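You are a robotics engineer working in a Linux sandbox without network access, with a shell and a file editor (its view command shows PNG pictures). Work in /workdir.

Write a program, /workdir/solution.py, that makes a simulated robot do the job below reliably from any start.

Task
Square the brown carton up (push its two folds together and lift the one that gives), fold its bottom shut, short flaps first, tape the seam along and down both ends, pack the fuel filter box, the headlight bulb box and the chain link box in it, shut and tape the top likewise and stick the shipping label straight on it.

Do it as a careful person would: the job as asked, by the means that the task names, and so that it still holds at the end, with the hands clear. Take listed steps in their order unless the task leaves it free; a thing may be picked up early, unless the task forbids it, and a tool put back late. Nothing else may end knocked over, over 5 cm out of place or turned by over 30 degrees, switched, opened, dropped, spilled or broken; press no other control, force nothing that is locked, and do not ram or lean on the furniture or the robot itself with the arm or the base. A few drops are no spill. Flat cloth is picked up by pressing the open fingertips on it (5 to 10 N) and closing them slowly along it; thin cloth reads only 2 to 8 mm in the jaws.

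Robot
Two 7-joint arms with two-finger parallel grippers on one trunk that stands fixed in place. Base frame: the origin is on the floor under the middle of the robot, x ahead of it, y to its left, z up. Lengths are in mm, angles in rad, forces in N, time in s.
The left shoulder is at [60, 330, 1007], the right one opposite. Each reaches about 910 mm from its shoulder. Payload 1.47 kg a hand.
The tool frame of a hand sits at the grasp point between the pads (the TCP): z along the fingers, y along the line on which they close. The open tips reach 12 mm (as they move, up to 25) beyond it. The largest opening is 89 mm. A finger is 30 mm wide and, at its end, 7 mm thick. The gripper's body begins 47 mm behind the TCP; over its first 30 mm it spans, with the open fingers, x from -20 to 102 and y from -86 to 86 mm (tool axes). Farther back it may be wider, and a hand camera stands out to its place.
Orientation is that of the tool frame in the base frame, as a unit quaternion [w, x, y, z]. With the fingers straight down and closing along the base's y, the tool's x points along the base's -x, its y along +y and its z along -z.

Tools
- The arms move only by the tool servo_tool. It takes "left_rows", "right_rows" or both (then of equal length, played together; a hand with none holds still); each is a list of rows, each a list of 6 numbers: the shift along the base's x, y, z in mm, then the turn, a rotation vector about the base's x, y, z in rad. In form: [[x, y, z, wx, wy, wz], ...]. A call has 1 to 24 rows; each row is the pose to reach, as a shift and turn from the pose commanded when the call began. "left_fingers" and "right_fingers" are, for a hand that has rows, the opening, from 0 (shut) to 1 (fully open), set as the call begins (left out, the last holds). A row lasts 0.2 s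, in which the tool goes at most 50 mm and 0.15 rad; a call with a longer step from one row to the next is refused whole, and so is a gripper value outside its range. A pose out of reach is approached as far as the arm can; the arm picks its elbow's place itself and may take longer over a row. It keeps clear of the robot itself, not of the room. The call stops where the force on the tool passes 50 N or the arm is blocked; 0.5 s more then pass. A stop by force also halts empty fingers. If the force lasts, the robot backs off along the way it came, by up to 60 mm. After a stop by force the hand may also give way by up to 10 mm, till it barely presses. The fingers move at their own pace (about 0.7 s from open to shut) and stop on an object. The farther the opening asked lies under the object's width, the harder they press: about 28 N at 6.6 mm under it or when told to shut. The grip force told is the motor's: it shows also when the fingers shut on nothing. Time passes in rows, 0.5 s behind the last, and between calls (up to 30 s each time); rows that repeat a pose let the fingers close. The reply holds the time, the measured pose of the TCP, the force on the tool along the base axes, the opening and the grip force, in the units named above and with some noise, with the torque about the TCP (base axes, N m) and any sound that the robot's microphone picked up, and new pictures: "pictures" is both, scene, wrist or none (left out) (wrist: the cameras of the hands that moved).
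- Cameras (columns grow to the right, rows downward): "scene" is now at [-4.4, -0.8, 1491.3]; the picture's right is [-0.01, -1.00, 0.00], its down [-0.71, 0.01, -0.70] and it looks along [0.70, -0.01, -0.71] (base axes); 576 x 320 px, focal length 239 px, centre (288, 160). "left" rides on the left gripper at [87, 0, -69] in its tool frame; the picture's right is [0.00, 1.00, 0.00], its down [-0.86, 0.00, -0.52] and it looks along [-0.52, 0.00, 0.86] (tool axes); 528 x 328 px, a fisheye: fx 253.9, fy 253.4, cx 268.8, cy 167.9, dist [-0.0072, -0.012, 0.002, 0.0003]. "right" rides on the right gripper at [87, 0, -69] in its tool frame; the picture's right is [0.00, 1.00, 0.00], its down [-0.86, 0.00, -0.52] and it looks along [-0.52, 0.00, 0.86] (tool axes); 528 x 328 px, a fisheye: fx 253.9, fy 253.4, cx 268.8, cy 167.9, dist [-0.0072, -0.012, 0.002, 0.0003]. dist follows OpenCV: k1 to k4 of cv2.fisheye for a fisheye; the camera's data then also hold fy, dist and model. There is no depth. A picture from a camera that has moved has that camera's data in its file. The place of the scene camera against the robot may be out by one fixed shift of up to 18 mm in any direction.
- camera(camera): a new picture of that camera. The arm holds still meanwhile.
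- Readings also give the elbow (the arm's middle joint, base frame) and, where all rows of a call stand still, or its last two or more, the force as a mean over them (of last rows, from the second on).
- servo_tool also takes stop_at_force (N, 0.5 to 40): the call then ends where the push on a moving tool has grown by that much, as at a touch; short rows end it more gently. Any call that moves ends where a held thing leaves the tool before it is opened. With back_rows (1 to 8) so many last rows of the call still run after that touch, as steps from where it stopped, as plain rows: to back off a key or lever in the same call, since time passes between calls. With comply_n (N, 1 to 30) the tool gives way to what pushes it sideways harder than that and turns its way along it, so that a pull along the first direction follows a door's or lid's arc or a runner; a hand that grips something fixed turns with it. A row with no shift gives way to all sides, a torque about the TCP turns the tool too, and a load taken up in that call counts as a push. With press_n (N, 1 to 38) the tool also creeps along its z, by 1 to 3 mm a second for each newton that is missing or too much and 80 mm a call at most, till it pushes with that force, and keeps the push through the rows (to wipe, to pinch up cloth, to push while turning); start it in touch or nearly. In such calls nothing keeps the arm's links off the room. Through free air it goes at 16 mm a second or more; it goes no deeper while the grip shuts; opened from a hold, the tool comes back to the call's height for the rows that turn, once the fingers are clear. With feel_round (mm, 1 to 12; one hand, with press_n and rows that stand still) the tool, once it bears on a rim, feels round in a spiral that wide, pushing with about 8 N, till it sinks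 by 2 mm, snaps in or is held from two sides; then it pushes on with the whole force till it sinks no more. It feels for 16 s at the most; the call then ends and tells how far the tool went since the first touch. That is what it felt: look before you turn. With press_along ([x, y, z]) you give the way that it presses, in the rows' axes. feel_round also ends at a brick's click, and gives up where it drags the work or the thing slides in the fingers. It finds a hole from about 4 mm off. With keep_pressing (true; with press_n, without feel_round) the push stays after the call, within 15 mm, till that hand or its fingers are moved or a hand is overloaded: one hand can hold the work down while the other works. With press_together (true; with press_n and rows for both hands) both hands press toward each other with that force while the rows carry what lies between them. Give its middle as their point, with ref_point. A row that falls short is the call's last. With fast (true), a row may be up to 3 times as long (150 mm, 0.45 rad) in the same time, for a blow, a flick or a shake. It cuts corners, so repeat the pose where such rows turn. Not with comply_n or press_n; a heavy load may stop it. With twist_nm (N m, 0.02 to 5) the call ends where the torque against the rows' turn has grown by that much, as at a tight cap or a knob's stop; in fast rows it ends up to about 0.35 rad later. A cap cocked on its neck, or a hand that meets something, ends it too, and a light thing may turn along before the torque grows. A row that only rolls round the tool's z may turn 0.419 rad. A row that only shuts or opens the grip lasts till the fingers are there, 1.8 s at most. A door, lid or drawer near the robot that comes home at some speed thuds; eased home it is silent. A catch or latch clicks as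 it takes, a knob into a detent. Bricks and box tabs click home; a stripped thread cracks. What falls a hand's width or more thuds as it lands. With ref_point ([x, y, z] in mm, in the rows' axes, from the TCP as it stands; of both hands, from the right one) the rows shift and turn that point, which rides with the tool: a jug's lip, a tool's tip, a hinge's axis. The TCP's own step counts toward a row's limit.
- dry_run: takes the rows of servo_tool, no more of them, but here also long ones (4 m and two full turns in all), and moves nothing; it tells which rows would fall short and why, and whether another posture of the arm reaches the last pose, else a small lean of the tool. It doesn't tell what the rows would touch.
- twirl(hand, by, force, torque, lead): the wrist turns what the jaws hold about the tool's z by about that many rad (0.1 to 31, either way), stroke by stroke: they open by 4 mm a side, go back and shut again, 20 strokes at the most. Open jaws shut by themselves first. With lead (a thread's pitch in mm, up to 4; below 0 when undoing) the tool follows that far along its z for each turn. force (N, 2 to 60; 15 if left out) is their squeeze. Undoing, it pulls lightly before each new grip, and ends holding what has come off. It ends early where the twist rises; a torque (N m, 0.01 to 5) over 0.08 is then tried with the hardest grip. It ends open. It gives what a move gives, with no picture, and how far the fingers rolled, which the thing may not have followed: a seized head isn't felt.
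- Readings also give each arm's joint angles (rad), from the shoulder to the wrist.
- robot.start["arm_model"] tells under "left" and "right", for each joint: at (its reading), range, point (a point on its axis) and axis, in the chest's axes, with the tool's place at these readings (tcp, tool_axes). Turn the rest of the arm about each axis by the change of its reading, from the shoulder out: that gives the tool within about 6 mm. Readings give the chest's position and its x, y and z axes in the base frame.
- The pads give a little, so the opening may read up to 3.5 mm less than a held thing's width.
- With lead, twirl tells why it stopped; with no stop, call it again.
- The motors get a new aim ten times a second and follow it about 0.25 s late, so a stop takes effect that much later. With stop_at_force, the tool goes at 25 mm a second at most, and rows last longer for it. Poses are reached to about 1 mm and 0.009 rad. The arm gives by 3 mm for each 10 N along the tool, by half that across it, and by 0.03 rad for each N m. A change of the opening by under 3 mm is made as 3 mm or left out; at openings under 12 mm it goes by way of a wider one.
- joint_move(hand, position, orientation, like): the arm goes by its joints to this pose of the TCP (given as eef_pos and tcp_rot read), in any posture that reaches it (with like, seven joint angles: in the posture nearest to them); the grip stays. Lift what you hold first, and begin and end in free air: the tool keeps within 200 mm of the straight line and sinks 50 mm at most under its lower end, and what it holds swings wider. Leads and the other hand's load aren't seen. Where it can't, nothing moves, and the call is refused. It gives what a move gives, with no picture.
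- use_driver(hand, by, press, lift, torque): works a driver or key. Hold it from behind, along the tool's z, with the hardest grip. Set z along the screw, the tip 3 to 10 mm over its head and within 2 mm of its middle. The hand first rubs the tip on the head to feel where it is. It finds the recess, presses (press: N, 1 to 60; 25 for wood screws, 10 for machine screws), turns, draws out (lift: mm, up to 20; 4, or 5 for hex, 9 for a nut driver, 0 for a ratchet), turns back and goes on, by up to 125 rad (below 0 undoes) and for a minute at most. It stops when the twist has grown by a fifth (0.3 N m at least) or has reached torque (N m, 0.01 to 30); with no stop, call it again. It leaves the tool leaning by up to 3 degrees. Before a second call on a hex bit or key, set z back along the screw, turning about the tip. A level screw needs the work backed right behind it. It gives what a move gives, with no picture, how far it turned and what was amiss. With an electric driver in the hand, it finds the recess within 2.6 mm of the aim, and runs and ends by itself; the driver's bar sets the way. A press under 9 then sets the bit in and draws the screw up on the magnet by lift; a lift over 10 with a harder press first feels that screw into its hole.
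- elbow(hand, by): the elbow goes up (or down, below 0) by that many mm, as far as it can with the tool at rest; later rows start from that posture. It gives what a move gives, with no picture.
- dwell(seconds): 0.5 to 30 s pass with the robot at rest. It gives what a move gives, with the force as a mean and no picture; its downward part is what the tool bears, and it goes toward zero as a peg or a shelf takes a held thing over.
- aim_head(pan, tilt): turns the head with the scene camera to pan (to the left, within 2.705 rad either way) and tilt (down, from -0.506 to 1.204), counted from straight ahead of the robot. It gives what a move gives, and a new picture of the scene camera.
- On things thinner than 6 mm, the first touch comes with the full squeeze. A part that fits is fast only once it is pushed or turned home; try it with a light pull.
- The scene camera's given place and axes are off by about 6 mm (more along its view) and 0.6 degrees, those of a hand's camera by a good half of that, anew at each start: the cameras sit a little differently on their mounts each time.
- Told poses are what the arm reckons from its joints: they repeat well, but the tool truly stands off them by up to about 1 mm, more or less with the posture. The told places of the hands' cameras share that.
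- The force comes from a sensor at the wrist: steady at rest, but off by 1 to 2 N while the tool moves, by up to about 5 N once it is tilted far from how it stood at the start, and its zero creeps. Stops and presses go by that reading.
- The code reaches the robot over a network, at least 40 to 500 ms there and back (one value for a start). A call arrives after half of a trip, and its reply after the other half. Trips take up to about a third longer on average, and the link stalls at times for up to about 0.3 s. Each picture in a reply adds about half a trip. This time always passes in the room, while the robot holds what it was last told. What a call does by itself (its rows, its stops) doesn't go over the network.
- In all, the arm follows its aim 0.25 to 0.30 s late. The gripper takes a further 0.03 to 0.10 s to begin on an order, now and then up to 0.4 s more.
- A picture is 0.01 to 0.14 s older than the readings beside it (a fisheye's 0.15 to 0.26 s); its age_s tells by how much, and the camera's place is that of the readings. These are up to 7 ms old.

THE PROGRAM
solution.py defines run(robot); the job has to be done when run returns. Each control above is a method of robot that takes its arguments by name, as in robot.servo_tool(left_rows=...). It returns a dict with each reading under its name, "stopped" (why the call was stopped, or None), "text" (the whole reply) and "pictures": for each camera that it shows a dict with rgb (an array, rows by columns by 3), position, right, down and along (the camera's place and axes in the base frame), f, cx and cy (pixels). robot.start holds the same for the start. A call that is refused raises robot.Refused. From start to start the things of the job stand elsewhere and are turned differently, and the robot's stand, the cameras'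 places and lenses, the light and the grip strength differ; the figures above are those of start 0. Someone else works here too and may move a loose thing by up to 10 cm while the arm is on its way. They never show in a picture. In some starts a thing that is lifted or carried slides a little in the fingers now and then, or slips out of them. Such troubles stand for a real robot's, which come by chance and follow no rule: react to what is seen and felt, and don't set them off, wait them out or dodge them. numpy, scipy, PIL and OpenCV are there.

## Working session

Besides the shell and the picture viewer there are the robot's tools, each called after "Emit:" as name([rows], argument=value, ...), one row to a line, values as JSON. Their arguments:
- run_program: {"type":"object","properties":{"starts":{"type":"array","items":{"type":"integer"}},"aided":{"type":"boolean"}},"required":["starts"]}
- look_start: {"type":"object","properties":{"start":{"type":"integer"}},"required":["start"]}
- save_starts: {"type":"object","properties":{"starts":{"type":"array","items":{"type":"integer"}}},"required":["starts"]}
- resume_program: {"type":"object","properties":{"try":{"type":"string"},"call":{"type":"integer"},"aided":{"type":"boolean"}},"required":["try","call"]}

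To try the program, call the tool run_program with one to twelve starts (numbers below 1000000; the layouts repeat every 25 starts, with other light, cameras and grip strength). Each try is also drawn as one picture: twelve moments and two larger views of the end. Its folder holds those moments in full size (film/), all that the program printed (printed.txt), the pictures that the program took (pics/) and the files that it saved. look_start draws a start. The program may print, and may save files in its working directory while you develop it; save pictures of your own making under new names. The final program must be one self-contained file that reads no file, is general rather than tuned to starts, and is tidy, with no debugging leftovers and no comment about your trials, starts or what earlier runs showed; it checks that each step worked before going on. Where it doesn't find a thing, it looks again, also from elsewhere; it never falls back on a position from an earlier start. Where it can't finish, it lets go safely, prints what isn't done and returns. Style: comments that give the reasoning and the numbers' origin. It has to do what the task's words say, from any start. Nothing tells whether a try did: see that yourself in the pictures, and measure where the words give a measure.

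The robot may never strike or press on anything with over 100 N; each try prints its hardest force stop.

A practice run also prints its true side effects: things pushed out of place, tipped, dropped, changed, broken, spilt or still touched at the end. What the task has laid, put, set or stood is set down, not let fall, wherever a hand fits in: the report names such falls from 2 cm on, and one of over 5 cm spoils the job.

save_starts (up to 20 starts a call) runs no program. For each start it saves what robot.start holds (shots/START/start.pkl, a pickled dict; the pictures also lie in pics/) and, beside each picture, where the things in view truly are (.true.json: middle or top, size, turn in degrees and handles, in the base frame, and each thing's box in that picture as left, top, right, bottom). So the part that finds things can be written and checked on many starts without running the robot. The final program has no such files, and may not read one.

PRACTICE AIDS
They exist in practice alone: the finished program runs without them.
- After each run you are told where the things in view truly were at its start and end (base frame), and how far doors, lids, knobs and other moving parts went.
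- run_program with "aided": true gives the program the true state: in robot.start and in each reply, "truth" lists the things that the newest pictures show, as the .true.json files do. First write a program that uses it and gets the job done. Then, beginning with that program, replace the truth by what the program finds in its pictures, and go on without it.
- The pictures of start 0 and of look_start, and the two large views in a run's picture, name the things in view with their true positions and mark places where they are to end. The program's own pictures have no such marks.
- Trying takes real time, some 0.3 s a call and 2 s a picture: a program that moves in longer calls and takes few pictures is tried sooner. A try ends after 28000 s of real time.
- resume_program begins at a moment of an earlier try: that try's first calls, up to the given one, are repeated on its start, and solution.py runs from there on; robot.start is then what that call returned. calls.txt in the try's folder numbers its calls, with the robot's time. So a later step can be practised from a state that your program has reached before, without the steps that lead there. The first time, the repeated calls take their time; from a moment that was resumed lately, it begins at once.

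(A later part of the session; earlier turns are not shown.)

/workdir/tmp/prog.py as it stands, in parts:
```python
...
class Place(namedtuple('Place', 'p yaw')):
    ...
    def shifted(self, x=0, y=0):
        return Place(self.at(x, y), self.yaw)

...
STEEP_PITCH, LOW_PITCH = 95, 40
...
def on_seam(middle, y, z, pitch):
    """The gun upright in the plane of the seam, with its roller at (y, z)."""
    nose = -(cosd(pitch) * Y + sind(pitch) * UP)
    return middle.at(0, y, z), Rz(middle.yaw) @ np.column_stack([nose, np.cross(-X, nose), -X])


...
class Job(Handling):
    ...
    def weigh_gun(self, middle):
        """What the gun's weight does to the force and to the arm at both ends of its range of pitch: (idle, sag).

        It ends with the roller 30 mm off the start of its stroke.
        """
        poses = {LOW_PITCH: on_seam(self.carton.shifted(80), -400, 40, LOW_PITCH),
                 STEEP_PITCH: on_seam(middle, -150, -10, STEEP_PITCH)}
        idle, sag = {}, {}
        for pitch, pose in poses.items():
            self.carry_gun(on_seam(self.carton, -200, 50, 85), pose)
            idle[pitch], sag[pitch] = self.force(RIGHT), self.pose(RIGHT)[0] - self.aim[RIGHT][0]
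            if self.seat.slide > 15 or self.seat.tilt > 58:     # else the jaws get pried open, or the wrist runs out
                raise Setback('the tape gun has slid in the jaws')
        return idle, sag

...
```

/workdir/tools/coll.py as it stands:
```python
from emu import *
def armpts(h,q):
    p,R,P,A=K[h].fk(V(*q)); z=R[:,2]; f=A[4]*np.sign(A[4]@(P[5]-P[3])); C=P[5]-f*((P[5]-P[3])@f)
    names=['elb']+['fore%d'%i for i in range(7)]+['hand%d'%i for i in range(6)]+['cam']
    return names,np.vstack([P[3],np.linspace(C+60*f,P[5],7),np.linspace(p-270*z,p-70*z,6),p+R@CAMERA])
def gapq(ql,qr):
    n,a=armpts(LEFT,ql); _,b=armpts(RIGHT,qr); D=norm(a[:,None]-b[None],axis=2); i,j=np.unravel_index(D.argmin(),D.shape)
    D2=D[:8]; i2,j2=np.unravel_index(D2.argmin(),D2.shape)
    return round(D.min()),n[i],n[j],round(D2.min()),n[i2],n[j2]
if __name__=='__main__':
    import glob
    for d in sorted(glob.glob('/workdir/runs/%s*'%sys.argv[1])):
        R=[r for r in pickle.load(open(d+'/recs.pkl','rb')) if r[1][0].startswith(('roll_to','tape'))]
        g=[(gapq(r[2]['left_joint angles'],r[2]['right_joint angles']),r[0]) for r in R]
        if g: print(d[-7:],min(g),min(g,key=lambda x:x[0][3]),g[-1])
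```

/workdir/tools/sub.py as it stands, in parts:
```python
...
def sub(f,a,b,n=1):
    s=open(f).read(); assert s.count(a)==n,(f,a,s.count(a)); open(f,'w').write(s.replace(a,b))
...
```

```bash
cd /workdir; cat prog/b_vision.py; cat tools/t20.py tools/t18.py tools/all.sh
```

```text
# ================================================================ seeing
#
# There is no depth, but every top face has a known height. So a hand camera's picture is laid on the level plane
# at that height, and a thing's outline and colours are matched to it in millimetres.

def project(pic, points):
    """Pixel places of points of the room in a fisheye picture."""
    d = np.float32(points - pic['position'])
    x, y, z = (d @ np.float32(pic[axis]) for axis in ('right', 'down', 'along'))
    r = np.hypot(x, y) + 1e-6
    t = np.arctan2(r, z)
    s = t * np.polyval(np.float32([*pic['dist'][::-1], 1]), t * t) / r
    return np.float32(np.stack([pic['cx'] - .5 + pic['f'] * s * x, pic['cy'] - .5 + pic['fy'] * s * y], -1))


def log_tones(rgb):
    """Log green, and the logs of red and of blue over green, which shade leaves alone."""
    r, g, b = np.log(np.float32(rgb) + 12).transpose(2, 0, 1)       # 12 quiets the grain in the dark
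    return np.dstack([g, r - g, b - g])


def colour_cast(pic, usual):
    """By how much a camera tints a view whose prevailing (red, blue) tones are known."""
    seen = np.median(log_tones(pic['rgb'][:220, 60:-60]), (0, 1))   # above the fingers, within the fisheye's circle
    return np.float32([0, *np.clip(seen[1:] - usual, -.1, .1)])


def tones(pic, points):
    """The picture at a grid of points, without its camera's cast."""
    if 'tones' not in pic:
        pic['tones'] = log_tones(pic['rgb']) - pic['cast']
    return cv2.remap(pic['tones'], project(pic, points), None, cv2.INTER_LINEAR, borderMode=cv2.BORDER_REPLICATE)


def overhead(pic, centre, yaw, half, px):
    """The picture laid on the level plane through centre, px mm to a pixel, with its first axis along yaw."""
    xs, ys = (np.arange(-round(h / px), round(h / px) + 1) * px for h in half)
    points = centre + xs[:, None, None] * Rz(yaw)[:, 0] + ys[None, :, None] * Rz(yaw)[:, 1]
    return tones(pic, points), points


def ramp(value, none, full):
    return np.clip((value - none) / (full - none), 0, 1)


# How much a pixel looks like each stuff. Besides wood and card, the usual (red, blue) tones are yellow (.25, -.80),
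# blue (-.16, .15), green (-.16, -.35), red (.75, -.17) and white (.06, -.10); the ramps lie between these.
WOOD, CARD = (.29, -.50), (.30, -.43)
COLOURS = {
    'yellow': lambda g, r, b: ramp(b, -.60, -.70) * ramp(r, .40, .33) * ramp(r, 0, .1) * ramp(g, 3.8, 4.1),
    'blue': lambda g, r, b: ramp(b - r, .12, .22) * ramp(b, -.05, .03) * ramp(g, 3.6, 3.9),
    'green': lambda g, r, b: ramp(r, 0, -.08) * ramp(b, -.12, -.22) * ramp(g, 3.6, 3.9),
    'red': lambda g, r, b: ramp(r + b, .15, .28) * ramp(r, .35, .45),
    'white': lambda g, r, b: ramp(g, 4.95, 5.15) * ramp(b - r, -.35, -.25),
    'dark': lambda g, r, b: ramp(g, 4.7, 4.4) * ramp(abs(r) + abs(b), .3, .2),
    'card': lambda g, r, b: ramp(abs(b - CARD[1]), .12, .06) * ramp(abs(r - CARD[0]), .14, .08) * ramp(g, 3.9, 4.2),
    'wood': lambda g, r, b: ramp(abs(b - WOOD[1]), .20, .15) * ramp(abs(r - WOOD[0]), .16, .12) * ramp(g, 4.3, 4.5),
}

# A model is a list of marks: level lines or patches, given in the thing's axes at a height z over the table,
# where a picture should show an 'edge', a dark 'line' or one of the colours.
Mark = namedtuple('Mark', 'kind z x0 x1 y0 y1 weight', defaults=[1])


def outline(z, x0, x1, y0, y1):
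    """A rectangle's two ends, then its two sides."""
    return [Mark('edge', z, x, x, y0, y1) for x in (x0, x1)] + [Mark('edge', z, x0, x1, y, y) for y in (y0, y1)]


def panel(colour, z, x0, x1, y0, y1):
    return outline(z, x0, x1, y0, y1) + [Mark(colour, z, x0, x1, y0, y1, 2)]


def box_models(box):
    """A box as it should lie, then on its side after a fall, each with its dark band (27 % of a face) to either side.

    The band's ends tell the top face from the plain end faces.
    """
    x, models = box.length / 2, []
    for (y, z), side in itertools.product(((box.width / 2, box.height), (box.height / 2, box.width)), (-1, 1)):
        band, rest = (sorted((.46 * side * y, s * side * y)) for s in (1, -1))
        models.append(outline(z, -x, x, -y, y)[2:] + outline(z, -x, x, *band)[:2]
                      + [Mark('dark', z, end - 3, end + 3, *band, .5) for end in (3 - x, x - 3)]
                      + [Mark(box.colour, z, -x, x, *rest, 2)])
    return models


def label_model(height):
    return panel('white', height, -57, 57, -38, 38)


# The two slots between the flaps lie 30 mm left of the middle when the bottom flaps face the robot.
FLAT_MODEL = [Mark('card', 11, -115, 115, -170, 170, 2)] + [mark for s in (-1, 1) for mark in (
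    Mark('edge', 11, s * 123, s * 123, -177, 27), Mark('edge', 11, s * 119.5, s * 119.5, 33, 177, .7),
    Mark('edge', 11, -118, 118, s * 176 - 1, s * 176 - 1), Mark('line', 11, s * 84 - 34, s * 84 + 34, 30, 30, 1.5))]

# The gun's red handle, and the red hub of its roll.
GUN_MODEL = [Mark('red', 40, -58, 66, -9, 9, 2), Mark('red', 55, 104, 156, 2, 54, 2),
             Mark('edge', 40, -58, -58, -8, 8, .5), *outline(40, -55, 66, -11, 11)[2:],
             *(Mark('edge', 55, 130 + r, 130 + r, 21, 33, .5) for r in (-38, 38)),
             *(Mark('edge', 55, 124, 136, 27 + r, 27 + r, .5) for r in (-38, 38))]

# For each loose thing: its models, and the least score that counts as seen (about 80 % of a clear view's).
MODELS = {FLAT: ([FLAT_MODEL], .55), GUN: ([GUN_MODEL], .72), LABEL: ([label_model(LABEL_HEIGHT)], .7),
          **{name: (box_models(box), .6) for name, box in BOXES.items()}}

# The squared carton's top face, with heights from that face: the cut edges of four upright flaps; the part of two
# shut flaps and their seam that the left hand leaves free; and a shut end with the 48 mm tape along it.
RIM_MODEL = outline(-1, -76.75, 76.75, -100, 100)[:2] + outline(-5, -70, 70, -106.75, 106.75)[2:]
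LID_MODEL = [*outline(0, -FLAP, FLAP, -100, 20)[:2], Mark('line', 0, 0, 0, -100, 20),
             Mark('edge', -5, -70, 70, -106, -106), Mark('card', 0, -70, 70, -100, 20)]
TAPED_MODEL = outline(-1, -FLAP, FLAP, -HALF_L, HALF_L) + outline(0, -24, 24, -107, 107)[2:]

# How the carton stands as the job goes on: the heights of its middle and top, its model and least score,
# and from how far above and aside it is looked at.
Stance = namedtuple('Stance', 'name middle top model least distance aside', defaults=[0])
TUBE = Stance('squared up', LYING, 2 * LYING, panel('card', 0, -RIM, RIM, -HALF_L, HALF_L), .65, 300)
BOTTOM_OPEN = Stance('standing bottom up', RIM, 2 * RIM, RIM_MODEL, .64, 230)
BOTTOM_SHUT = Stance('with its bottom shut', RIM, RIM + LID, LID_MODEL, .58, 260, -90)
BOTTOM_TAPED = Stance('with its bottom taped', RIM, RIM + LID, TAPED_MODEL, .52, 260)
ON_SIDE = Stance('on its side', LYING, 2 * LYING, panel('card', 0, -RIM, LID, -HALF_L, HALF_L), .68, 260)
TOP_OPEN = Stance('standing open', LID, LID + RIM, RIM_MODEL, .64, 230)
TOP_SHUT = Stance('with its top shut', LID, 2 * LID, LID_MODEL, .58, 260, -90)
TOP_TAPED = Stance('with its top taped', LID, 2 * LID, TAPED_MODEL, .52, 260)


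def response(image, kind, axis, px):
    """From 0 to 1, how well each pixel shows a colour, or an edge or dark line met along the axis."""
    if kind in COLOURS:
        return COLOURS[kind](*image.transpose(2, 0, 1))
    size = [round(3 / px) | 1] * 2
    size[axis] = round(14 / px) | 1             # smoothing over 14 mm along a line takes out grain and print
    smooth = cv2.blur(image if kind == 'edge' else image[..., 0], tuple(size))
    step = max(1, round((2 if kind == 'edge' else 5) / px))
    before, after = np.roll(smooth, step, axis), np.roll(smooth, -step, axis)
    if kind == 'edge':
        contrast = np.sqrt((after - before) ** 2 @ np.float32([1, 4, 4]))
    else:
        contrast = np.maximum(np.minimum(before, after) - smooth, 0)
    return contrast / (contrast + .12)          # saturates, so that one strong edge can't outvote the rest


def sweep(pic, model, centre, reach, yaws, px):
    """The best (score, place) of a model on a grid within reach of centre; a score is the marks' mean response."""
    half = [max(abs(v) for mark in model for v in mark[i:i + 2]) + reach + 8 + 3 * px for i in (2, 4)]
    n, total = round(reach / px), sum(mark.weight for mark in model)
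    best = -1, None
    for yaw in yaws:
        planes, sums, score = {}, {}, 0
        for kind, z, x0, x1, y0, y1, weight in model:
            if z not in planes:
                planes[z] = overhead(pic, centre + z * UP, yaw, half, px)[0]
            axis = int(x0 != x1)
            if (kind, z, axis) not in sums:
                sums[kind, z, axis] = cv2.integral(response(planes[z], kind, axis, px))
            ci, cj = (size // 2 - n for size in planes[z].shape[:2])
            i0, i1 = ci + round(x0 / px), ci + round(x1 / px) + 1
            j0, j1 = cj + round(y0 / px), cj + round(y1 / px) + 1
            a, b, c, d = (sums[kind, z, axis][i:i + 2 * n + 1, j:j + 2 * n + 1] for i in (i0, i1) for j in (j0, j1))
            score = score + (a - b - c + d) * (weight / total / (i1 - i0) / (j1 - j0))
        i, j = np.unravel_index(np.argmax(score), score.shape)
        if score[i, j] > best[0]:
            best = score[i, j], Place(centre, yaw).shifted((i - n) * px, (j - n) * px)
    return best


def match(pic, model, guess, reach, spread):
    """The best (score, place) within reach (mm) and spread (degrees) of a guess, from coarse to fine."""
    size = max(abs(v) for mark in model for v in mark[2:6])
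    for px in (3, 1.5, .75) if size > 80 else (2, 1, .5):
        step = math.degrees(px / size) * (2 if px >= 2 else 1)      # moves the model's rim by a pixel or two
        count = math.ceil(spread / step)
        score, guess = sweep(pic, model, guess.p, reach, guess.yaw + step * np.arange(-count, count + 1), px)
        reach, spread = 2 * px, step
    return score, Place(guess.p, wrap(guess.yaw))


def spot_near(pic, name, guess, reach=14, spread=6, allowance=0):
    """The place of a thing near a guess, or None. The allowance lowers the score asked of a partly hidden thing."""
    models, least = MODELS[name]
    for group in filter(None, (models[:2], models[2:])):    # a box counts as fallen only if it doesn't fit upright
        score, place = max((match(pic, model, guess, reach, spread) for model in group), key=lambda fit: fit[0])
        if score > least - allowance:
            return place
    return None


def spot(pic, name, near, reach):
    """The place of a thing within reach of a point, however it is turned, or None."""
    if name in (FLAT, GUN):
        return spot_near(pic, name, Place(near, 0), reach, 180)
    patch = MODELS[name][0][0][-1]      # the rest have a colour of their own: begin where that is densest
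    image, points = overhead(pic, near + patch.z * UP, 0, (reach, reach), 3)
    density = cv2.GaussianBlur(response(image, patch.kind, 0, 3), (0, 0), (patch.y1 - patch.y0) / 5)
    return spot_near(pic, name, Place(points.reshape(-1, 3)[np.argmax(density)] - patch.z * UP, 0), 36, 90)


def colour_area(pic, colour, place, half):
    """How many square mm of a level rectangle show a colour."""
    return 4 * np.sum(response(overhead(pic, *place, half, 2)[0], colour, 0, 2) > .5)


def table_edges(pic, centre):
    """The x of the table's near edge and the y of its left one, or of as much as is seen of it."""
    image, points = overhead(pic, centre, 0, (330, 420), 3)
    wood = response(image, 'wood', 0, 3)
    i, j = (size // 2 for size in wood.shape)
    rows = wood[:i, j - 50:j + 50].mean(1)
    near = np.argmax(np.cumsum(.3 - rows))      # where the rows change from mostly floor to mostly table
    columns = wood[near + 10:near + 90, j:].mean(0)
    return points[near + 1, 0, 0], points[0, j + np.argmax(np.cumsum(columns - .5)), 1]


def taped(pic, middle, y, z):
    """Whether there is tape on the carton's middle line at (y, z); it is redder than the card by 0.2 or more."""
    def redness(xs):
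        return np.median(tones(pic, V([middle.at(x, y, z) for x in xs])) @ V(0, 1, -1))
    return redness(range(-14, 15, 2)) - redness([s * x for s in (-1, 1) for x in range(40, 66, 3)]) > .12


def gun_seat(pic, pose):
    """How the gun sits in a hand: the seat that lays the outline of its red parts best on the picture."""
    normals = [V(cosd(angle), sind(angle), 0) for angle in range(60, 301, 10)]      # the hub's far rim is out of view
    rim = [(HUB + HUB_RADIUS * normal, normal) for normal in normals]
    rim += [(V(68, y, 39), X) for y in range(-8, 9, 2)]                             # the handle's front end
    rim += [(V(x, side * GUN_HANDLE / 2, 38), side * Y) for x in (56, 60, 64) for side in (-1, 1)]
    points = V(*(point + out * normal - GUN_GRIP for point, normal in rim for out in (-2.5, -1, 1, 2.5)))
    seats = [Seat(slide, tilt) for slide in range(-10, 100) for tilt in range(35, 75)]
    scores = []
    for play in (-2, 0, 2):     # sideways in the jaws
        placed = V(*((points + V(seat.slide, play, 0)) @ ori(0, seat.tilt) for seat in seats)) @ pose[1].T + pose[0]
        scores.append(response(tones(pic, placed), 'red', 0, 1) @ np.tile([1, 1, -1, -1], len(rim)))
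    return seats[np.argmax(np.max(scores, 0))]


def mount_error(pics):
    """How far a hand camera sits off its told place (tool axes), from where it sees the open fingertips."""
    camera = dict(pics[0], position=CAMERA, **CAMERA_AXES)
    # The dark fingers stay put while the table passes behind them, so each pixel's brightest value outlines them.
    image = np.float32(np.minimum(np.max([pic['rgb'][..., 0] for pic in pics], 0), 150))
    corner = np.zeros((41, 81), np.float32)     # dark within the outer side and the tip; 4 pixels to a mm
    corner[15:20, :38], corner[21:26, :38] = -1 / 190, 1 / 190
    corner[:18, 35:40] -= 1 / 90
    corner[:18, 41:46] += 1 / 90
    ys, zs = np.arange(35, 70, .25), np.arange(-12, 32, .25)
    A, b = np.zeros((3, 3)), np.zeros(3)        # least squares: the shift that brings both rays onto the true corners
    for side in (-1, 1):
        points = EDGE * X + side * ys[:, None, None] * Y + zs[None, :, None] * UP
        face = cv2.remap(image, project(camera, points), None, cv2.INTER_LINEAR)
        fit = cv2.matchTemplate(face, corner, cv2.TM_CCORR)
        i, j = np.unravel_index(np.argmax(fit), fit.shape)
        ray = unit(points[i + 20, j + 40] - CAMERA)
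        across = np.eye(3) - np.outer(ray, ray)
        A += across
        b += across @ (V(EDGE, side * (OPEN / 2 + FINGER), 11) - CAMERA)
    error = np.linalg.solve(A, b)
    return error if norm(error) < 15 else np.zeros(3)      # more than that is no mount error but a bad fit

from t18 import *
from coll import gapq
from multiprocessing import Pool
def f(a):
    yaw,lean=a[:2]
    G['turned_round']=lambda c:(c.at(0,-200,45),Rz(yaw)@Ry(lean))
    G['ELBOW_OUT']=a[2] if len(a)>2 else (1, -.8, -.8, 2.2, -.7, .9, -1)
    j6=[]; j7=[]; o=[]
    def cg(s,*a,**k):
        k0=len(s.robot.trace); G['Job'].carry_gun(s,*a,**k); q=np.min([t[0][RIGHT] for t in s.robot.trace[k0:]],0); j6.append(q[5]); j7.append(q[6])
    def rt(s,m):
        k=len(s.robot.trace); G['Job'].roll_tape(s,m); o.append(min(gapq(q[LEFT],q[RIGHT])[3] for q,_ in s.robot.trace[k::3]))
    EJ.carry_gun=cg; EJ.roll_tape=rt
    W,lo,hi=summary((22,7,4),(45,54)); W.pop('arms',0); return a,W,hi[[3,4]],'J6',V(*j6).reshape(12,-1).min(0),'J7',V(*j7).reshape(12,-1).min(0),min(o)
if __name__=='__main__':
    with Pool(2) as p:
        for r in p.imap(f,[eval(a) for a in sys.argv[1:]]): print(*r)
"""taping alone on the stand-in"""
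from t7 import *
np.set_printoptions(precision=2,suppress=True,linewidth=200)
CASES={22:(442,-212),4:(502,-184),0:(544,-183),7:(544,-211),10:(503,-249),19:(444,-228)}
def tape(n,top,tilt=45,show=False):
    TILT[0]=tilt; P=G['Place']
    j=EJ(Emu({h:K[h].ik(*REST[h],ELBOW_UP,pull=0)[0] for h in HANDS})); j.places={k:P(*v) for k,v in tplaces(n).items() if k in (GUN,LABEL)}; j.notes={}
    j.carton=j.bench=P(V(*CASES[n],800),0); a,b,c=[G[('TOP_' if top else 'BOTTOM_')+s] for s in ('OPEN','SHUT','TAPED')]; j.stance=a
    j.shut(a,b); j.notes={}; k=len(j.robot.trace); e=len(j.robot.ends); j.tape(c)
    if show:
        for q in j.robot.ends[e:]: print(K[RIGHT].fk(q[RIGHT])[0].round(),q[RIGHT],K[RIGHT].fk(q[RIGHT])[2][3].round())
    return j.notes,V(*[q[RIGHT] for q,_ in j.robot.trace[k:]])
def summary(cases=CASES,tilts=(45,54)):
    W={}; qs=[]
    for n in cases:
        for top in (0,1):
            for t in tilts:
                notes,q=tape(n,top,t); qs.append(q)
                for (who,what),v in notes.items():
                    if v[0]<W.get(what,(99,))[0]: W[what]=round(float(v[0]),2),who,n,top,t
    q=np.vstack(qs); return W,q.min(0),q.max(0)
if __name__=='__main__': print(*summary(),sep='\n')
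#!/bin/bash
cd /workdir; python3 tools/build.py; cd tools; for i in 0 1; do python3 t7.py $(seq $i 2 24) > ../tmp/o$i.txt & done; wait; cat ../tmp/o[01].txt | python3 -c "
import sys,re
o=[]
for l in sys.stdin:
    m=re.match(r'((?:P:\w+ )*)(\d+) (.*)',l); p,n,r=m.groups()
    keep=[x[:34].strip() for x in r.strip().split('; ') if '!!' in x or 'ERR' in x or re.search(r'link -|hand -|arms -(9|1\d|2\d)|J\d 0.0',x)]
    if keep: o.append((int(n),p,keep[:4]))
for x in sorted(o): print(*x)
"
```

```bash
cd /workdir; cat tools/sub.py; cat prog/z_dev.py; cat tools/build.py; nproc
```

```text
P='/workdir/prog/'
A,B,C,D,W,J,Z=[P+n for n in ('a_base.py','b_vision.py','d_arms.py','c_poses.py','e_work.py','f_job.py','z_dev.py')]
def sub(f,a,b,n=1):
    s=open(f).read(); assert s.count(a)==n,(f,a,s.count(a)); open(f,'w').write(s.replace(a,b))
def between(f,a,b,new):
    """replace from the start of a up to (not including) b"""
    s=open(f).read(); assert s.count(a)==1,(a,s.count(a)); i=s.index(a); j=s.index(b,i); open(f,'w').write(s[:i]+new+s[j:])


# ================================================================ DEV HARNESS
import pickle, base64, sys, traceback, time, zlib
np.set_printoptions(precision=1, suppress=True, linewidth=250)
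_log = open('log.txt', 'w')
def log(*a): print(*a, file=_log, flush=True)
def _f(v, n=0): return ','.join('%.*f' % (n, x) for x in v)
class Spy:
    def __init__(s, robot, n): s.r = robot; s.start = robot.start; s.Refused = robot.Refused; s.n = n; s.last = dict(robot.start); s.job = None; s.recs = []
    def __getattr__(s, name):
        def f(**kw):
            fr = sys._getframe(1); chain = []
            while fr:
                if fr.f_code.co_name not in ('call', 'path', 'move', 'shift', '<lambda>', 'run', '<module>') and fr.f_code.co_filename == __file__: chain.append('%s:%d' % (fr.f_code.co_name, fr.f_lineno))
                fr = fr.f_back
            chain += ['dev:0'] * 2
            try: rep = getattr(s.r, name)(**kw)
            finally: s.n += 1
            s.last.update(rep); d = s.last
            T = {t['name'].replace('brown carton ', ''): t for t in rep.get('truth') or []}
            o = ' '.join('%s%.0f' % (''.join(w[0] for w in n.split()), t['now']) for n, t in sorted(T.items()) if abs(t.get('now', 0)) > 1.5 and n not in ('back wall', 'right wall'))
            c = T.get('brown carton')
            if c: o += ' C %s y%.0f t%.0f' % (_f(c['centre']), c['yaw'], c['tilt'])
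            if chain[0].startswith(('put_in', 'lower', 'release', 'park', 'take', 'carry')) or chain[1].startswith(('put_in', 'lower', 'release', 'park')): o += ''.join(' %s %s y%.0f t%.0f' % (n[:2], _f(T[n]['centre']), T[n]['yaw'], T[n]['tilt']) for n in BOXES if n in T and norm(V(*T[n]['centre'])[:2] - d['left_eef_pos'][:2]) < 70)
            hands = [h for h in HANDS if h + '_rows' in kw or kw.get('hand') == h or kw.get('camera') == h]
            txt = ''
            for h in HANDS:
                F = V(*d[h + '_force'])
                if h in hands: txt += ' %s[%s|F %s|g%.0f]' % (h[0].upper(), _f(d[h + '_eef_pos']), _f(F, 1), d[h + '_finger_gap'])
                elif norm(F) > 4: txt += ' %s[F %s]' % (h[0], _f(F))
                q = V(*d[h + '_joint angles'])
                if h in hands and (abs(q[[0, 2, 4, 6]]).max() > 2.95 or q[5] < -1.55 or q[3] > 2.75): txt += ' !q ' + _f(q, 1)
                if h + '_rows' in kw and not rep['stopped']:
                    e = norm(V(*d[h + '_eef_pos']) - s.job.aim[h][0] - kw[h + '_rows'][-1][:3])
                    if e > 6 + norm(F): txt += ' !short %.0f q %s' % (e, _f(q, 1))
            st = rep.get('stopped')
            if o == getattr(s, 'o', None): o = ''
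            else: s.o = o
            dull = chain[0].split(':')[0] in ('wait', 'picture', 'travel', 'unwind') and '!' not in txt and not st and not rep.get('heard') and all(norm(d[h + '_force']) < 6 for h in hands)
            who = [c for c in chain if c.split(':')[0] not in ('wait', 'picture', 'travel', 'look', 'grip', 'rest')][0]
            log('.' if dull else '', s.n, who, chain[0][:4] if chain[0] != who else '', txt, o, 'heard ' + str(rep['heard']) if rep.get('heard') else '', ('touch' if 'as was asked' in st else '!STOP ' + st[:150]) if st else '')
            s.recs.append((s.n, chain, {k: v for k, v in d.items() if k not in ('pictures', 'truth', 'arm_model')}, T))
            if name == 'camera': pickle.dump((rep['pictures'][kw['camera']], T, s.recs[-1][2], dict(s.job.mount)), open('p%03d.pkl' % s.n, 'wb'))
            s.T = T
            return rep
        return f
_match = match
def match(pic, model, guess, reach, spread):
    score, place = _match(pic, model, guess, reach, spread)
    name = next((n for n, m in MODELS.items() if any(x is model for x in m[0])), None) or next((s.name for s in (TUBE, TOP_OPEN, TOP_SHUT, TOP_TAPED, ON_SIDE) if s.model is model), '?') + ' z%.0f' % (guess.p[2] - TABLE)
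    log('.' if reach > 300 else '', '# match', name, '%.2f' % score, _f(place.p[:2], 1), '%.1f' % place.yaw, 'moved', _f((place.p - guess.p)[:2], 1))
    return score, place
_taped = taped
def taped(pic, middle, y, z):
    f = lambda xs: np.median(tones(pic, V([middle.at(x, y, z) for x in xs])) @ V(0, 1, -1))
    print('%.2f' % (f(range(-14, 15, 2)) - f([s * x for s in (-1, 1) for x in range(40, 66, 3)])), file=_log, end=' tape\n' if z == 18 else ' ')
    return _taped(pic, middle, y, z)
_area = colour_area
def colour_area(pic, colour, *a):
    v = _area(pic, colour, *a); print(colour, v, file=_log, end=' area\n' if colour in ('green', 'white') else ' '); return v
_seat = gun_seat
def gun_seat(pic, pose):
    t = time.time(); s = _seat(pic, pose); log('# seat', s, '%.1fs' % (time.time() - t)); return s
def snap(job, hand, p, R):
    job.travel({hand: (p, R)}, job.over()); job.picture(hand)
def run(robot):
    state = pickle.loads(zlib.decompress(base64.b64decode(DEV['state']))) if DEV.get('state') else None
    spy = Spy(robot, state['n'] if state else 0); job = spy.job = Job(spy)
    def unpack(v):
        if isinstance(v, dict): return {k: unpack(x) for k, x in v.items()}
        if isinstance(v, str) and v.startswith('Stance '): return next(s for s in globals().values() if isinstance(s, Stance) and s.name == v[7:])
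        return Place(v[1], v[2]) if isinstance(v, tuple) and len(v) == 3 and isinstance(v[0], str) and v[0] == 'Place' else v
    def pack(v):
        if isinstance(v, dict): return {k: pack(x) for k, x in v.items()}
        if isinstance(v, Seat): return None
        if isinstance(v, Stance): return 'Stance ' + v.name
        return ('Place', v.p, v.yaw) if isinstance(v, Place) else v
    if state: job.__dict__.update(unpack(state['job']))
    try:
        for i, (name, step, *args) in enumerate(job.steps()):
            if i < DEV['first']: continue
            pickle.dump({'n': spy.n, 'job': pack({k: v for k, v in job.__dict__.items() if k not in ('robot', 'readings', 'first_pics')})}, open('state%d.pkl' % i, 'wb'))
            if i > DEV['last']: log('== END before', i, 'call', spy.n); break
            log('== STEP', i, name, 'call', spy.n, '%.0fs' % spy.last['clock'])
            for attempt in range(DEV['tries']):
                try: step(*args); break
                except (Setback, robot.Refused) as why:
                    log('!! SETBACK', name, why); print('SETBACK', name, str(why)[:100])
                    spy.camera(camera='scene')
                    if DEV['tries'] > 1: job.let_go()
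            else: return
        if DEV.get('after'): exec(DEV['after'], globals(), {'job': job, 'spy': spy})
    except Exception:
        log(traceback.format_exc()); print('EXC', traceback.format_exc()[-300:])
    finally:
        if DEV['last'] < 13: spy.camera(camera='scene'); robot.aim_head(pan=2.6, tilt=0)
        pickle.dump(spy.recs, open('recs.pkl', 'wb'))
"""build.py final | build.py FIRST LAST [RUN] [tries=N] [after=CODE]"""
import sys, glob, pickle, base64, zlib
src='\n'.join(open(f).read() for f in sorted(glob.glob('/workdir/prog/[a-y]_*.py')))
open('/workdir/tmp/prog.py','w').write(src)
a=[x for x in sys.argv[1:] if '=' not in x]; kw=dict(x.split('=',1) for x in sys.argv[1:] if '=' in x)
if not a: sys.exit()
if a[0]!='final':
    dev={'first':int(a[0]),'last':int(a[1]),'tries':int(kw.get('tries',1)),'after':kw.get('after')}
    if len(a)>2:
        d=glob.glob('/workdir/runs/%s*'%a[2])[0]; raw=open(d+'/state%s.pkl'%a[0],'rb').read()
        dev['state']=base64.b64encode(zlib.compress(raw)).decode(); print('resume try',d.split('/')[-1],'call',pickle.loads(raw)['n'])
    src+=open('/workdir/prog/z_dev.py').read().replace('__file__','run.__code__.co_filename')+'\nDEV = %r\n'%dev
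open('/workdir/solution.py','w').write(src); compile(src,'s','exec')
2
```

```bash
cd /workdir; cat tools/t7.py; cat tools/emu.py | head -120
```

```text
"""whole job on the kinematic stand-in"""
import emu, re, sys
from emu import *
from t4 import tplaces
np.set_printoptions(precision=1,suppress=True,linewidth=200)
src=open('/workdir/tmp/prog.py').read()
src=re.sub(r"raise Setback\((?!'there is no room|f'the fingers have no)","IGN(",src).replace('error[:] +=','error[:] += 0 *').replace('if 2.5 < push < 8','if 1')
G={'IGN':lambda *a:None,'__name__':'x'}; exec(src,G)
TILT=[45]
G.update(gun_seat=lambda *a:G['Seat'](0,TILT[0]),spot_near=lambda *a,**k:None,colour_area=lambda *a:9999,match=lambda p,m,g,*a:(1,g))
E=pickle.load(open('/workdir/tmp/edges.pkl','rb'))
ARMS=[20]
class EJ(G['Job']):
    def picture(s,h): return None
    def park(s,name,k): print('P:'+name[:4],end=' '); super().park(name,k)
    def locate(s,name):
        hand,d=(RIGHT,370) if name in (FLAT,GUN) else (LEFT,320)
        s.look(hand,s.places[name].p,d); return s.places[name]
    def measure(s,*st):
        if st[0] is not s.stance and len(st)==1 and s.bench: s.carton=s.bench
        s.stance=st[0]
        if not s.hold: s.rest(LEFT)
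        s.look(RIGHT,s.carton.at(0,s.stance.aside,s.stance.top),s.stance.distance)
    def reach_down(s,hand,name,pose): s.move(hand,pose)
    def confirm(s,*a): pass
    def keep_bearing(s,h): pass
    def contents(s):
        s.measure(G['TOP_OPEN']); a,b,c=BOXES
        return {G['SLOTS'][0]:[n for n in (a,c) if n not in s.places],G['SLOTS'][1]:[n for n in (b,) if n not in s.places]}
    def close_in(s,hand,name,grasp,hover): s.travel({hand:moved(grasp(),hover*UP)},s.over())
    def bear(s,hand,pose,*a): s.move(hand,pose); return 0
    def check_tape(s,*a): pass
    def check_label(s,*a): pass
    def check_hold(s,*a): pass
    def check_packed(s,*a): pass
    def lay_out(s):
        for i in range(20):
            flat=s.places[FLAT]; (t,needed),end,angle=s.plan_flat(flat)
            if s.clear_away(needed): continue
            if norm(t.p-flat.p)>5: s.places[FLAT]=t
            elif angle: s.places[FLAT]=G['swung'](flat,end,angle)
            else: s.rest(LEFT); s.locate(FLAT); return flat
    def shift(s,hand,by,**k): return super().shift(hand,by*(20/36 if k.get('touch') else 1),**k)
    def call(s,c,**k):
        n=len(s.robot.trace); r=super().call(c,**k); fr=sys._getframe(1)
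        while fr.f_code.co_name in ('path','move','shift','travel','look','grip','bear'): fr=fr.f_back
        who='%s:%d'%(fr.f_code.co_name,fr.f_lineno); blocks=s.others('')
        for q,err in s.robot.trace[n:]:
            pts={}; hp={}
            if err>5 and not who.startswith('rest'): s.note(who,'ERR',-err,' '.join('%s%s'%(h[0],q[h]) for h in HANDS if h+'_rows' in k))
            for h in HANDS:
                p,R,P,A=K[h].fk(q[h]); z=R[:,2]
                pts[h]=np.vstack([np.linspace(P[3],P[5],8),P[5]+A[5]*15,P[5]-A[5]*15,np.linspace(p-247*z,p-175*z,3)])
                hp[h]=np.vstack([pts[h],p+R@CAMERA,np.linspace(p-175*z,p-70*z,4)])
                if h+'_rows' not in k: continue
                m=np.minimum(q[h]-K[h].rng[:,0],K[h].rng[:,1]-q[h])
                if m.min()<.3 and not who.startswith('rest'): s.note(who,h[0]+'J%d'%(m.argmin()+1),m.min())
                c=min(clearance(pts[h],blocks),pts[h][:,2].min()-800)-45
                if who.startswith(('pick_label','level_left','close_in','pick_gun','tape','return_gun','carry_gun','check_tape','locate','measure','put_back')):
                    c2=clearance(hand_points((p,R),30),s.others(LABEL if 'label' in who else GUN))
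                    if c2<15: s.note(who,h[0]+'hand',c2-15)
                if c<12 and not who.startswith(('lower','release','put_in','rest')): s.note(who,h[0]+'link',c)
            D=norm(hp[LEFT][:,None]-hp[RIGHT][None],axis=2); c=D.min()-90
            if c<ARMS[0]: s.note(who,'arms',c,'%d,%d'%np.unravel_index(D.argmin(),D.shape))
        return r
    def note(s,who,what,v,extra=''):
        if v<s.notes.get((who,what),(99,))[0]: s.notes[who,what]=v,extra
def sim(n,last=99,skip=()):
    q={h:K[h].ik(*REST[h],ELBOW_UP,pull=0)[0] for h in HANDS}
    j=EJ(Emu(q)); j.places={k:G['Place'](*v) for k,v in tplaces(n).items()}; j.near_edge,j.left_edge=E[n]; out=[]
    for i,(name,step,*args) in enumerate(j.steps()):
        if not i or i>last or i in skip: continue
        j.notes={}
        try: step(*args)
        except G['Setback'] as e: out.append('%d !!%s'%(i,e)); break
        out+=['%d:%s %s %.2g %s'%(i,*k,*v) for k,v in j.notes.items()]
    return out,j
def plan(n):
    o,j=sim(n,5,(3,4)); print(n,j.bench.p[:2],'; '.join(o)) if j.bench else print(n,o)
if __name__=='__main__':
    for n in map(int,sys.argv[1:]) if sys.argv[1:] else range(25): print(n,'; '.join(sim(n)[0]))
import sys; sys.path[:0]=['/workdir/tools','/workdir/tmp','/workdir/src']
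from base0 import Kin, ARM, logR, rv, R2q, q2R
from prog import *
import pickle
np.set_printoptions(precision=1,suppress=True,linewidth=200)
K={h:Kin(ARM[h],V(0,0,1007)) for h in HANDS}
PAR=dict(pull=0.0,w=np.ones(7),q0=V(0,-.3,0,1.9,0,1.4,0),mask=np.ones(7))
def step(h,q,p,R):
    k=K[h]; W=np.diag(1/PAR['w'])
    for it in range(12):
        p1,R1,P,A=k.fk(q); e=np.r_[(p-p1)/300,logR(R@R1.T)]
        if it and norm(e)<1e-3: break
        J=np.vstack([np.cross(A,p1-P).T/300,A.T]); Ji=W@J.T@np.linalg.inv(J@W@J.T+1e-3*np.eye(6))
        dq=Ji@e
        lim=((q<=k.rng[:,0]+.051)&(dq<0))|((q>=k.rng[:,1]-.051)&(dq>0))
        if lim.any(): J[:,lim]=0; dq=J.T@np.linalg.solve(J@J.T+1e-3*np.eye(6),e)
        if it==0: dq+=PAR['pull']*(np.eye(7)-Ji@J)@((PAR['q0']-q)*PAR['mask'])
        q=np.clip(q+dq*min(1,.3/(abs(dq).max()+1e-9)),k.rng[:,0]+.05,k.rng[:,1]-.05)
    return q,norm(e)*300
class Emu:
    class Refused(Exception): pass
    def __init__(s,q,cmd=None):
        s.q={h:V(*q[h]) for h in HANDS}; s.cmd=dict(cmd) if cmd else {h:K[h].fk(s.q[h])[:2] for h in HANDS}; s.trace=[]; s.ends=[]; s.gap={h:89 for h in HANDS}; s.start=s.rep()
    def rep(s):
        d={'stopped':None,'text':''}
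        for h in HANDS: d.update({h+'_eef_pos':s.cmd[h][0],h+'_tcp_rot':R2q(s.cmd[h][1]),h+'_force':np.zeros(3),h+'_finger_gap':s.gap[h],h+'_joint angles':s.q[h]})
        return d
    def dwell(s,**k): return s.rep()
    def joint_move(s,hand,position,orientation,like):
        s.cmd[hand]=V(*position),q2R(orientation); s.q[hand]=K[hand].ik(*s.cmd[hand],like,pull=0)[0]; return s.rep()
    def servo_tool(s,**kw):
        c0=dict(s.cmd); hs=[h for h in HANDS if h+'_rows' in kw]
        for i in range(len(kw[hs[0]+'_rows'])):
            err=0
            for h in hs:
                r=kw[h+'_rows'][i]; s.cmd[h]=c0[h][0]+r[:3],rv(r[3:])@c0[h][1]; s.q[h],e=step(h,s.q[h],*s.cmd[h]); err=max(err,e)
            s.trace.append((dict(s.q),err))
        s.ends.append(dict(s.q)); return s.rep()
def unpack(v):
    if isinstance(v, dict): return {k: unpack(x) for k, x in v.items()}
    return Place(v[1], v[2]) if isinstance(v, tuple) and len(v) == 3 and isinstance(v[0], str) else v
if __name__=='__main__':
    st=pickle.load(open('/workdir/runs/040_start2/state2.pkl','rb')); recs={n:r for n,c,r,T in pickle.load(open('/workdir/runs/040_start2/recs.pkl','rb'))}
    for pull in (0,.005,.02,.05):
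        PAR['pull']=pull
        J=unpack(st['job']); e=Emu({h:recs[56][h+'_joint angles'] for h in HANDS},J['aim']); j=Job(e); j.__dict__.update(J)
        try: j.stand_up()
        except Setback: pass
        print(pull)
        for i in (0,1,3,4): print(' ',e.ends[i][LEFT],e.ends[i][RIGHT])
```

```bash
cd /workdir/tools; python3 - <<'E'
from sub import *
sub(J,"on_seam(self.carton.shifted(80), -400, 40, LOW_PITCH)","on_seam(self.carton.shifted(WG[0]), WG[1], WG[2], LOW_PITCH)")
E
cd ..; python3 tools/build.py; cd tools
sed -i "s/    yaw,lean=a\[:2\]/    yaw,lean=a[:2]; G['WG']=a[3]/" t20.py
P="2,-.6,-1.65,1.6,-.55,1.5,-2"; Q="2,-.5,-1.65,1.6,-.55,1.5,-2"
time python3 t20.py "110,40,($P),(80,-400,40)" "110,40,($P),(0,-340,40)" "110,40,($Q),(0,-340,40)" "110,40,($Q),(0,-340,70)" "110,40,($P),(0,-340,70)" "110,40,($Q),(-40,-340,40)"
```

```text
(110, 40, (2, -0.6, -1.65, 1.6, -0.55, 1.5, -2), (80, -400, 40)) {'rJ7': (0.05, 'carry_gun:1466', 7, 1, 54), 'ERR': (-171.72, 'roll_to:1496', 7, 1, 54), 'rJ3': (0.05, 'roll_to:1496', 7, 1, 54), 'rJ1': (0.05, 'carry_gun:1466', 7, 1, 54), 'rJ2': (0.14, 'lower:1063', 7, 1, 54)} [2.77 2.  ] J6 [0.25 0.56 0.26 1.11 0.88 0.67 0.7 ] J7 [-2.5  -2.67 -3.   -2.3  -2.8  -2.79 -2.64] 133
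(110, 40, (2, -0.6, -1.65, 1.6, -0.55, 1.5, -2), (0, -340, 40)) {'rJ4': (0.25, 'carry_gun:1466', 22, 1, 45), 'rJ7': (0.25, 'carry_gun:1466', 22, 0, 54)} [2.91 2.  ] J6 [0.25 0.66 0.57 1.1  0.91 0.69 0.73] J7 [-2.5  -2.67 -2.69 -2.39 -2.8  -2.79 -2.64] 132
(110, 40, (2, -0.5, -1.65, 1.6, -0.55, 1.5, -2), (0, -340, 40)) {'rJ4': (0.25, 'carry_gun:1466', 22, 1, 45), 'rJ7': (0.23, 'carry_gun:1466', 22, 0, 54)} [2.91 2.  ] J6 [0.25 0.62 0.52 1.11 0.87 0.65 0.68] J7 [-2.5  -2.69 -2.71 -2.38 -2.83 -2.81 -2.66] 137
(110, 40, (2, -0.5, -1.65, 1.6, -0.55, 1.5, -2), (0, -340, 70)) {'rJ4': (0.28, 'carry_gun:1466', 22, 0, 45), 'rJ7': (0.23, 'carry_gun:1466', 22, 0, 54)} [2.88 2.  ] J6 [0.25 0.62 0.53 1.11 0.87 0.65 0.69] J7 [-2.5  -2.69 -2.71 -2.38 -2.82 -2.81 -2.66] 137
(110, 40, (2, -0.6, -1.65, 1.6, -0.55, 1.5, -2), (0, -340, 70)) {'rJ4': (0.28, 'carry_gun:1466', 22, 0, 45), 'rJ7': (0.25, 'carry_gun:1466', 22, 0, 54)} [2.88 2.  ] J6 [0.25 0.66 0.57 1.1  0.91 0.7  0.74] J7 [-2.5  -2.67 -2.68 -2.39 -2.8  -2.79 -2.64] 132
(110, 40, (2, -0.5, -1.65, 1.6, -0.55, 1.5, -2), (-40, -340, 40)) {'rJ4': (0.11, 'carry_gun:1466', 22, 1, 45), 'rJ7': (0.23, 'carry_gun:1466', 7, 0, 54)} [3.05 2.  ] J6 [0.25 0.62 0.52 1.11 0.86 0.64 0.68] J7 [-2.5  -2.69 -2.71 -2.38 -2.83 -2.81 -2.66] 138
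real	0m45.824s
user	1m30.323s
sys	0m0.051s
```

```bash
cd /workdir; diff prog_v5/f_job.py prog/f_job.py; diff prog_v5/c_poses.py prog/c_poses.py; cd tools; P="2,-.6,-1.65,1.6,-.55,1.5,-2"; python3 t20.py "110,40,($P),(30,-340,60)" "110,40,($P),(50,-340,60)"; python3 lay.py 2>/dev/null | head -40
```

```text
263a264
>                 self.shift(RIGHT, 30 * UP, step=10)
295c296
<         self.carry_gun(half_raised(self.carton))
---
>         self.carry_gun(nose_down(self.places[GUN]), moved(turned_round(self.carton), 30 * UP))
322,323c323,324
<         ways = {LOW_PITCH: [moved(on_seam(self.carton, -400, 50, LOW_PITCH), 80 * X)],
<                 STEEP_PITCH: [on_seam(self.carton, -200, 38, STEEP_PITCH), on_seam(middle, -150, -10, STEEP_PITCH)]}
---
>         poses = {LOW_PITCH: on_seam(self.carton.shifted(WG[0]), WG[1], WG[2], LOW_PITCH),
>                  STEEP_PITCH: on_seam(middle, -150, -10, STEEP_PITCH)}
325,326c326,327
<         for pitch, way in ways.items():
<             self.carry_gun(*way)
---
>         for pitch, pose in poses.items():
>             self.carry_gun(on_seam(self.carton, -200, 50, 85), pose)
328,329c329,330
<         if self.seat.slide > 15:        # the longer lever would pry the jaws open
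<             raise Setback('the tape gun has slid in the jaws')
---
>             if self.seat.slide > 15 or self.seat.tilt > 58:     # else the jaws get pried open, or the wrist runs out
>                 raise Setback('the tape gun has slid in the jaws')
372,377c373,379
<         y, pitch = np.clip(1.17 * y, -150, 140), max(heading(handle[1:]), 55)
<         self.carry_gun(on_seam(middle, y, z + 30, pitch), pace={'step': 12})
<         if y > -125:
<             self.carry_gun(on_seam(middle, y, 100, pitch), on_seam(middle, -200, 100, 85))
<         self.carry_gun(on_seam(self.carton, -200, 38, 85), half_raised(self.carton))
<         self.unwind(RIGHT, self.aim[RIGHT])
---
>         if y > -140:
>             y, pitch = min(1.17 * y, 140), max(heading(handle[1:]), 55)
>             self.carry_gun(on_seam(middle, y, z + 30, pitch), pace={'step': 12})
>             if y > -125:
>                 self.carry_gun(on_seam(middle, y, 100, pitch), on_seam(middle, -200, 100, 85))
>         self.carry_gun(on_seam(self.carton, -200, 70, 85))
>         self.carry_gun(turned_round(self.carton), nose_down(self.gun_home))
379d380
<         self.move(RIGHT, moved(self.holding[RIGHT], 50 * UP), **LADEN)
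478c479
<         """The fingers grip too well to rub it down, so they pat it, each time long enough for the lagging arm."""
---
>         """The fingers grip too well to rub it down, so they pat it: softly, and long enough for the lagging arm."""
480c481,482
<         pats = [label_pat(target, along, above) for along in range(48, -50, -19) for above in (8, -6, -6, -6, 8, 8)]
---
>         heights = 8, 4, 0, -3, -6, -6, -6, 8, 8
>         pats = [label_pat(target, along, above) for along in range(48, -50, -19) for above in heights]
119a120,122
> # The gun is carried aslant, with its nose just over the table. So its weight twists it in the jaws by a quarter less
> # than when level, and if it slips out it doesn't fall far, and lands on its usual side.
> NOSE_DIP = 40
158,159c161,163
< def half_raised(carton):
<     """Half a turn of the wrist stands the gun on its nose; this is midway, where the arm has the most range.
---
> def nose_down(gun):
>     """The carried gun over a place where it could lie."""
>     return gun.at(*ROLLER + 15 * UP), Rz(gun.yaw) @ Ry(NOSE_DIP)
161,163c165,168
<     The roller stays low over the table all the while, so that the heavy gun can't fall far.
<     """
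<     return V(610, carton.p[1] - 180, TABLE + 90), ori(0, 30, -90) @ ori(0, GUN_TILT).T
---
> 
> def turned_round(carton):
>     """The carried gun beside the carton, swung as far as the wrist turns; from there it is stood upright."""
>     return carton.at(0, -200, 45), Rz(110) @ Ry(NOSE_DIP)
(110, 40, (2, -0.6, -1.65, 1.6, -0.55, 1.5, -2), (30, -340, 60)) {'rJ7': (0.25, 'carry_gun:1466', 22, 0, 54)} [2.79 2.  ] J6 [0.25 0.66 0.58 1.1  0.91 0.7  0.74] J7 [-2.5  -2.67 -2.68 -2.39 -2.8  -2.79 -2.64] 131
(110, 40, (2, -0.6, -1.65, 1.6, -0.55, 1.5, -2), (50, -340, 60)) {'rJ7': (0.25, 'carry_gun:1466', 22, 0, 54)} [2.77 2.  ] J6 [0.25 0.66 0.58 1.1  0.92 0.71 0.75] J7 [-2.5  -2.67 -2.68 -2.39 -2.8  -2.79 -2.64] 130
```

```bash
cd /workdir/tools; python3 - <<'E'
from sub import *
sub(J,"on_seam(self.carton.shifted(WG[0]), WG[1], WG[2], LOW_PITCH)","on_seam(self.carton.shifted(30), -340, 50, LOW_PITCH)")
E
cd ..; ls runs | tail -20; for r in runs/059_start10[0125]* runs/058_start132 runs/062*; do echo $r; grep -n "snap" $r/log.txt | cut -c1-200; done
```

```text
058_start120
058_start121
058_start122
058_start124
058_start132
059_start100
059_start101
059_start102
059_start103
059_start105
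059_start108
059_start109
059_start113
059_start114
059_start117
059_start119
059_start121
060_start108
061_start108
062_start108
runs/059_start100
266: 227 carry_gun:1459   l[F 0,-4,13] R[535,-395,1232|F 0.9,0.0,-4.4|g22]  heard snap 
580: 476 roll_to:1489   l[F -1,1,14] R[547,-341,1062|F 0.8,-6.6,-5.0|g22]  heard snap, rip, rip 
629: 525 roll_to:1489   l[F -1,0,14] R[543,67,1002|F 0.3,4.9,-3.5|g22]  heard snap, rip 
632: 528 carry_gun:1459   l[F -0,1,14] R[545,38,1048|F 0.3,-0.3,-4.8|g22]  heard snap 
runs/059_start101
247: 210 carry_gun:1459   l[F -1,-3,14] R[499,-404,1228|F -0.2,0.3,-3.7|g22]  heard snap 
524: 430 roll_to:1489   l[F -1,0,14] R[504,-352,1059|F -0.4,-5.1,-4.5|g22]  heard snap, rip 
576: 482 roll_to:1489   l[F -2,1,15] R[502,55,1000|F -0.6,5.0,-4.0|g22]  heard snap, rip 
579: 485 carry_gun:1459   l[F -2,1,15] R[504,27,1045|F -0.1,-0.5,-4.1|g22]  heard snap 
runs/059_start102
259: 221 carry_gun:1459   l[F -1,-4,14] R[501,-396,1229|F -0.3,0.3,-3.1|g22] bbf90 fbf90 lbf90 lw90 C 428,-184,924 y-92 t90 heard snap 
535: 440 roll_to:1489   l[F -2,1,16] R[502,-343,1052|F -0.3,-5.0,-4.1|g22]  heard snap, rip 
589: 494 roll_to:1489   l[F -1,-0,13] R[506,66,1007|F 0.0,5.0,-3.1|g22]  heard snap, rip 
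593: 498 carry_gun:1459   l[F -1,-0,13] R[507,39,1041|F 0.0,-0.5,-3.5|g22]  heard snap 
runs/059_start105
254: 216 carry_gun:1459   l[F 0,-4,13] R[518,-429,1228|F -0.1,0.3,-4.0|g22] bbf90 fbf90 lbf90 lw90 C 446,-212,924 y-92 t90 heard snap 
552: 453 roll_to:1489   l[F -1,2,14] R[526,-371,1050|F 0.5,-4.2,-4.7|g22]  heard snap, rip 
605: 506 roll_to:1489   l[F -2,1,14] R[535,37,1000|F 0.4,6.0,-3.6|g22]  heard snap, rip 
608: 509 carry_gun:1459   l[F -1,1,14] R[534,11,1045|F 0.2,1.2,-4.7|g22] bbf90 btf90 ftf90 ltf90 lw89 rbf90 rtf90 C 609,-210,850 y-91 t90 heard snap 
runs/058_start132
306: 261 roll_tape:1459   l[F -7,1,14] R[540,22,1082|F 1.4,4.1,-3.2|g22]  heard snap 
572: 475 roll_to:1440   l[F -5,1,16] R[541,-372,1059|F 0.9,-5.3,-4.5|g22]  heard snap, rip 
622: 525 roll_to:1440   l[F -7,1,14] R[543,36,1001|F 1.0,5.4,-4.0|g22]  heard snap, rip 
625: 528 lift_gun_off:1467   l[F -7,1,14] R[543,9,1135|F 1.2,-0.3,-4.3|g22]  heard snap 
runs/062_start108
145: 295 carry_gun:1466   l[F -1,-4,14] R[496,-445,1234|F 1.6,2.0,-5.0|g22] bbf90 fbf90 lbf90 lw90 rbf90 C 429,-233,924 y-92 t90 heard snap 
```

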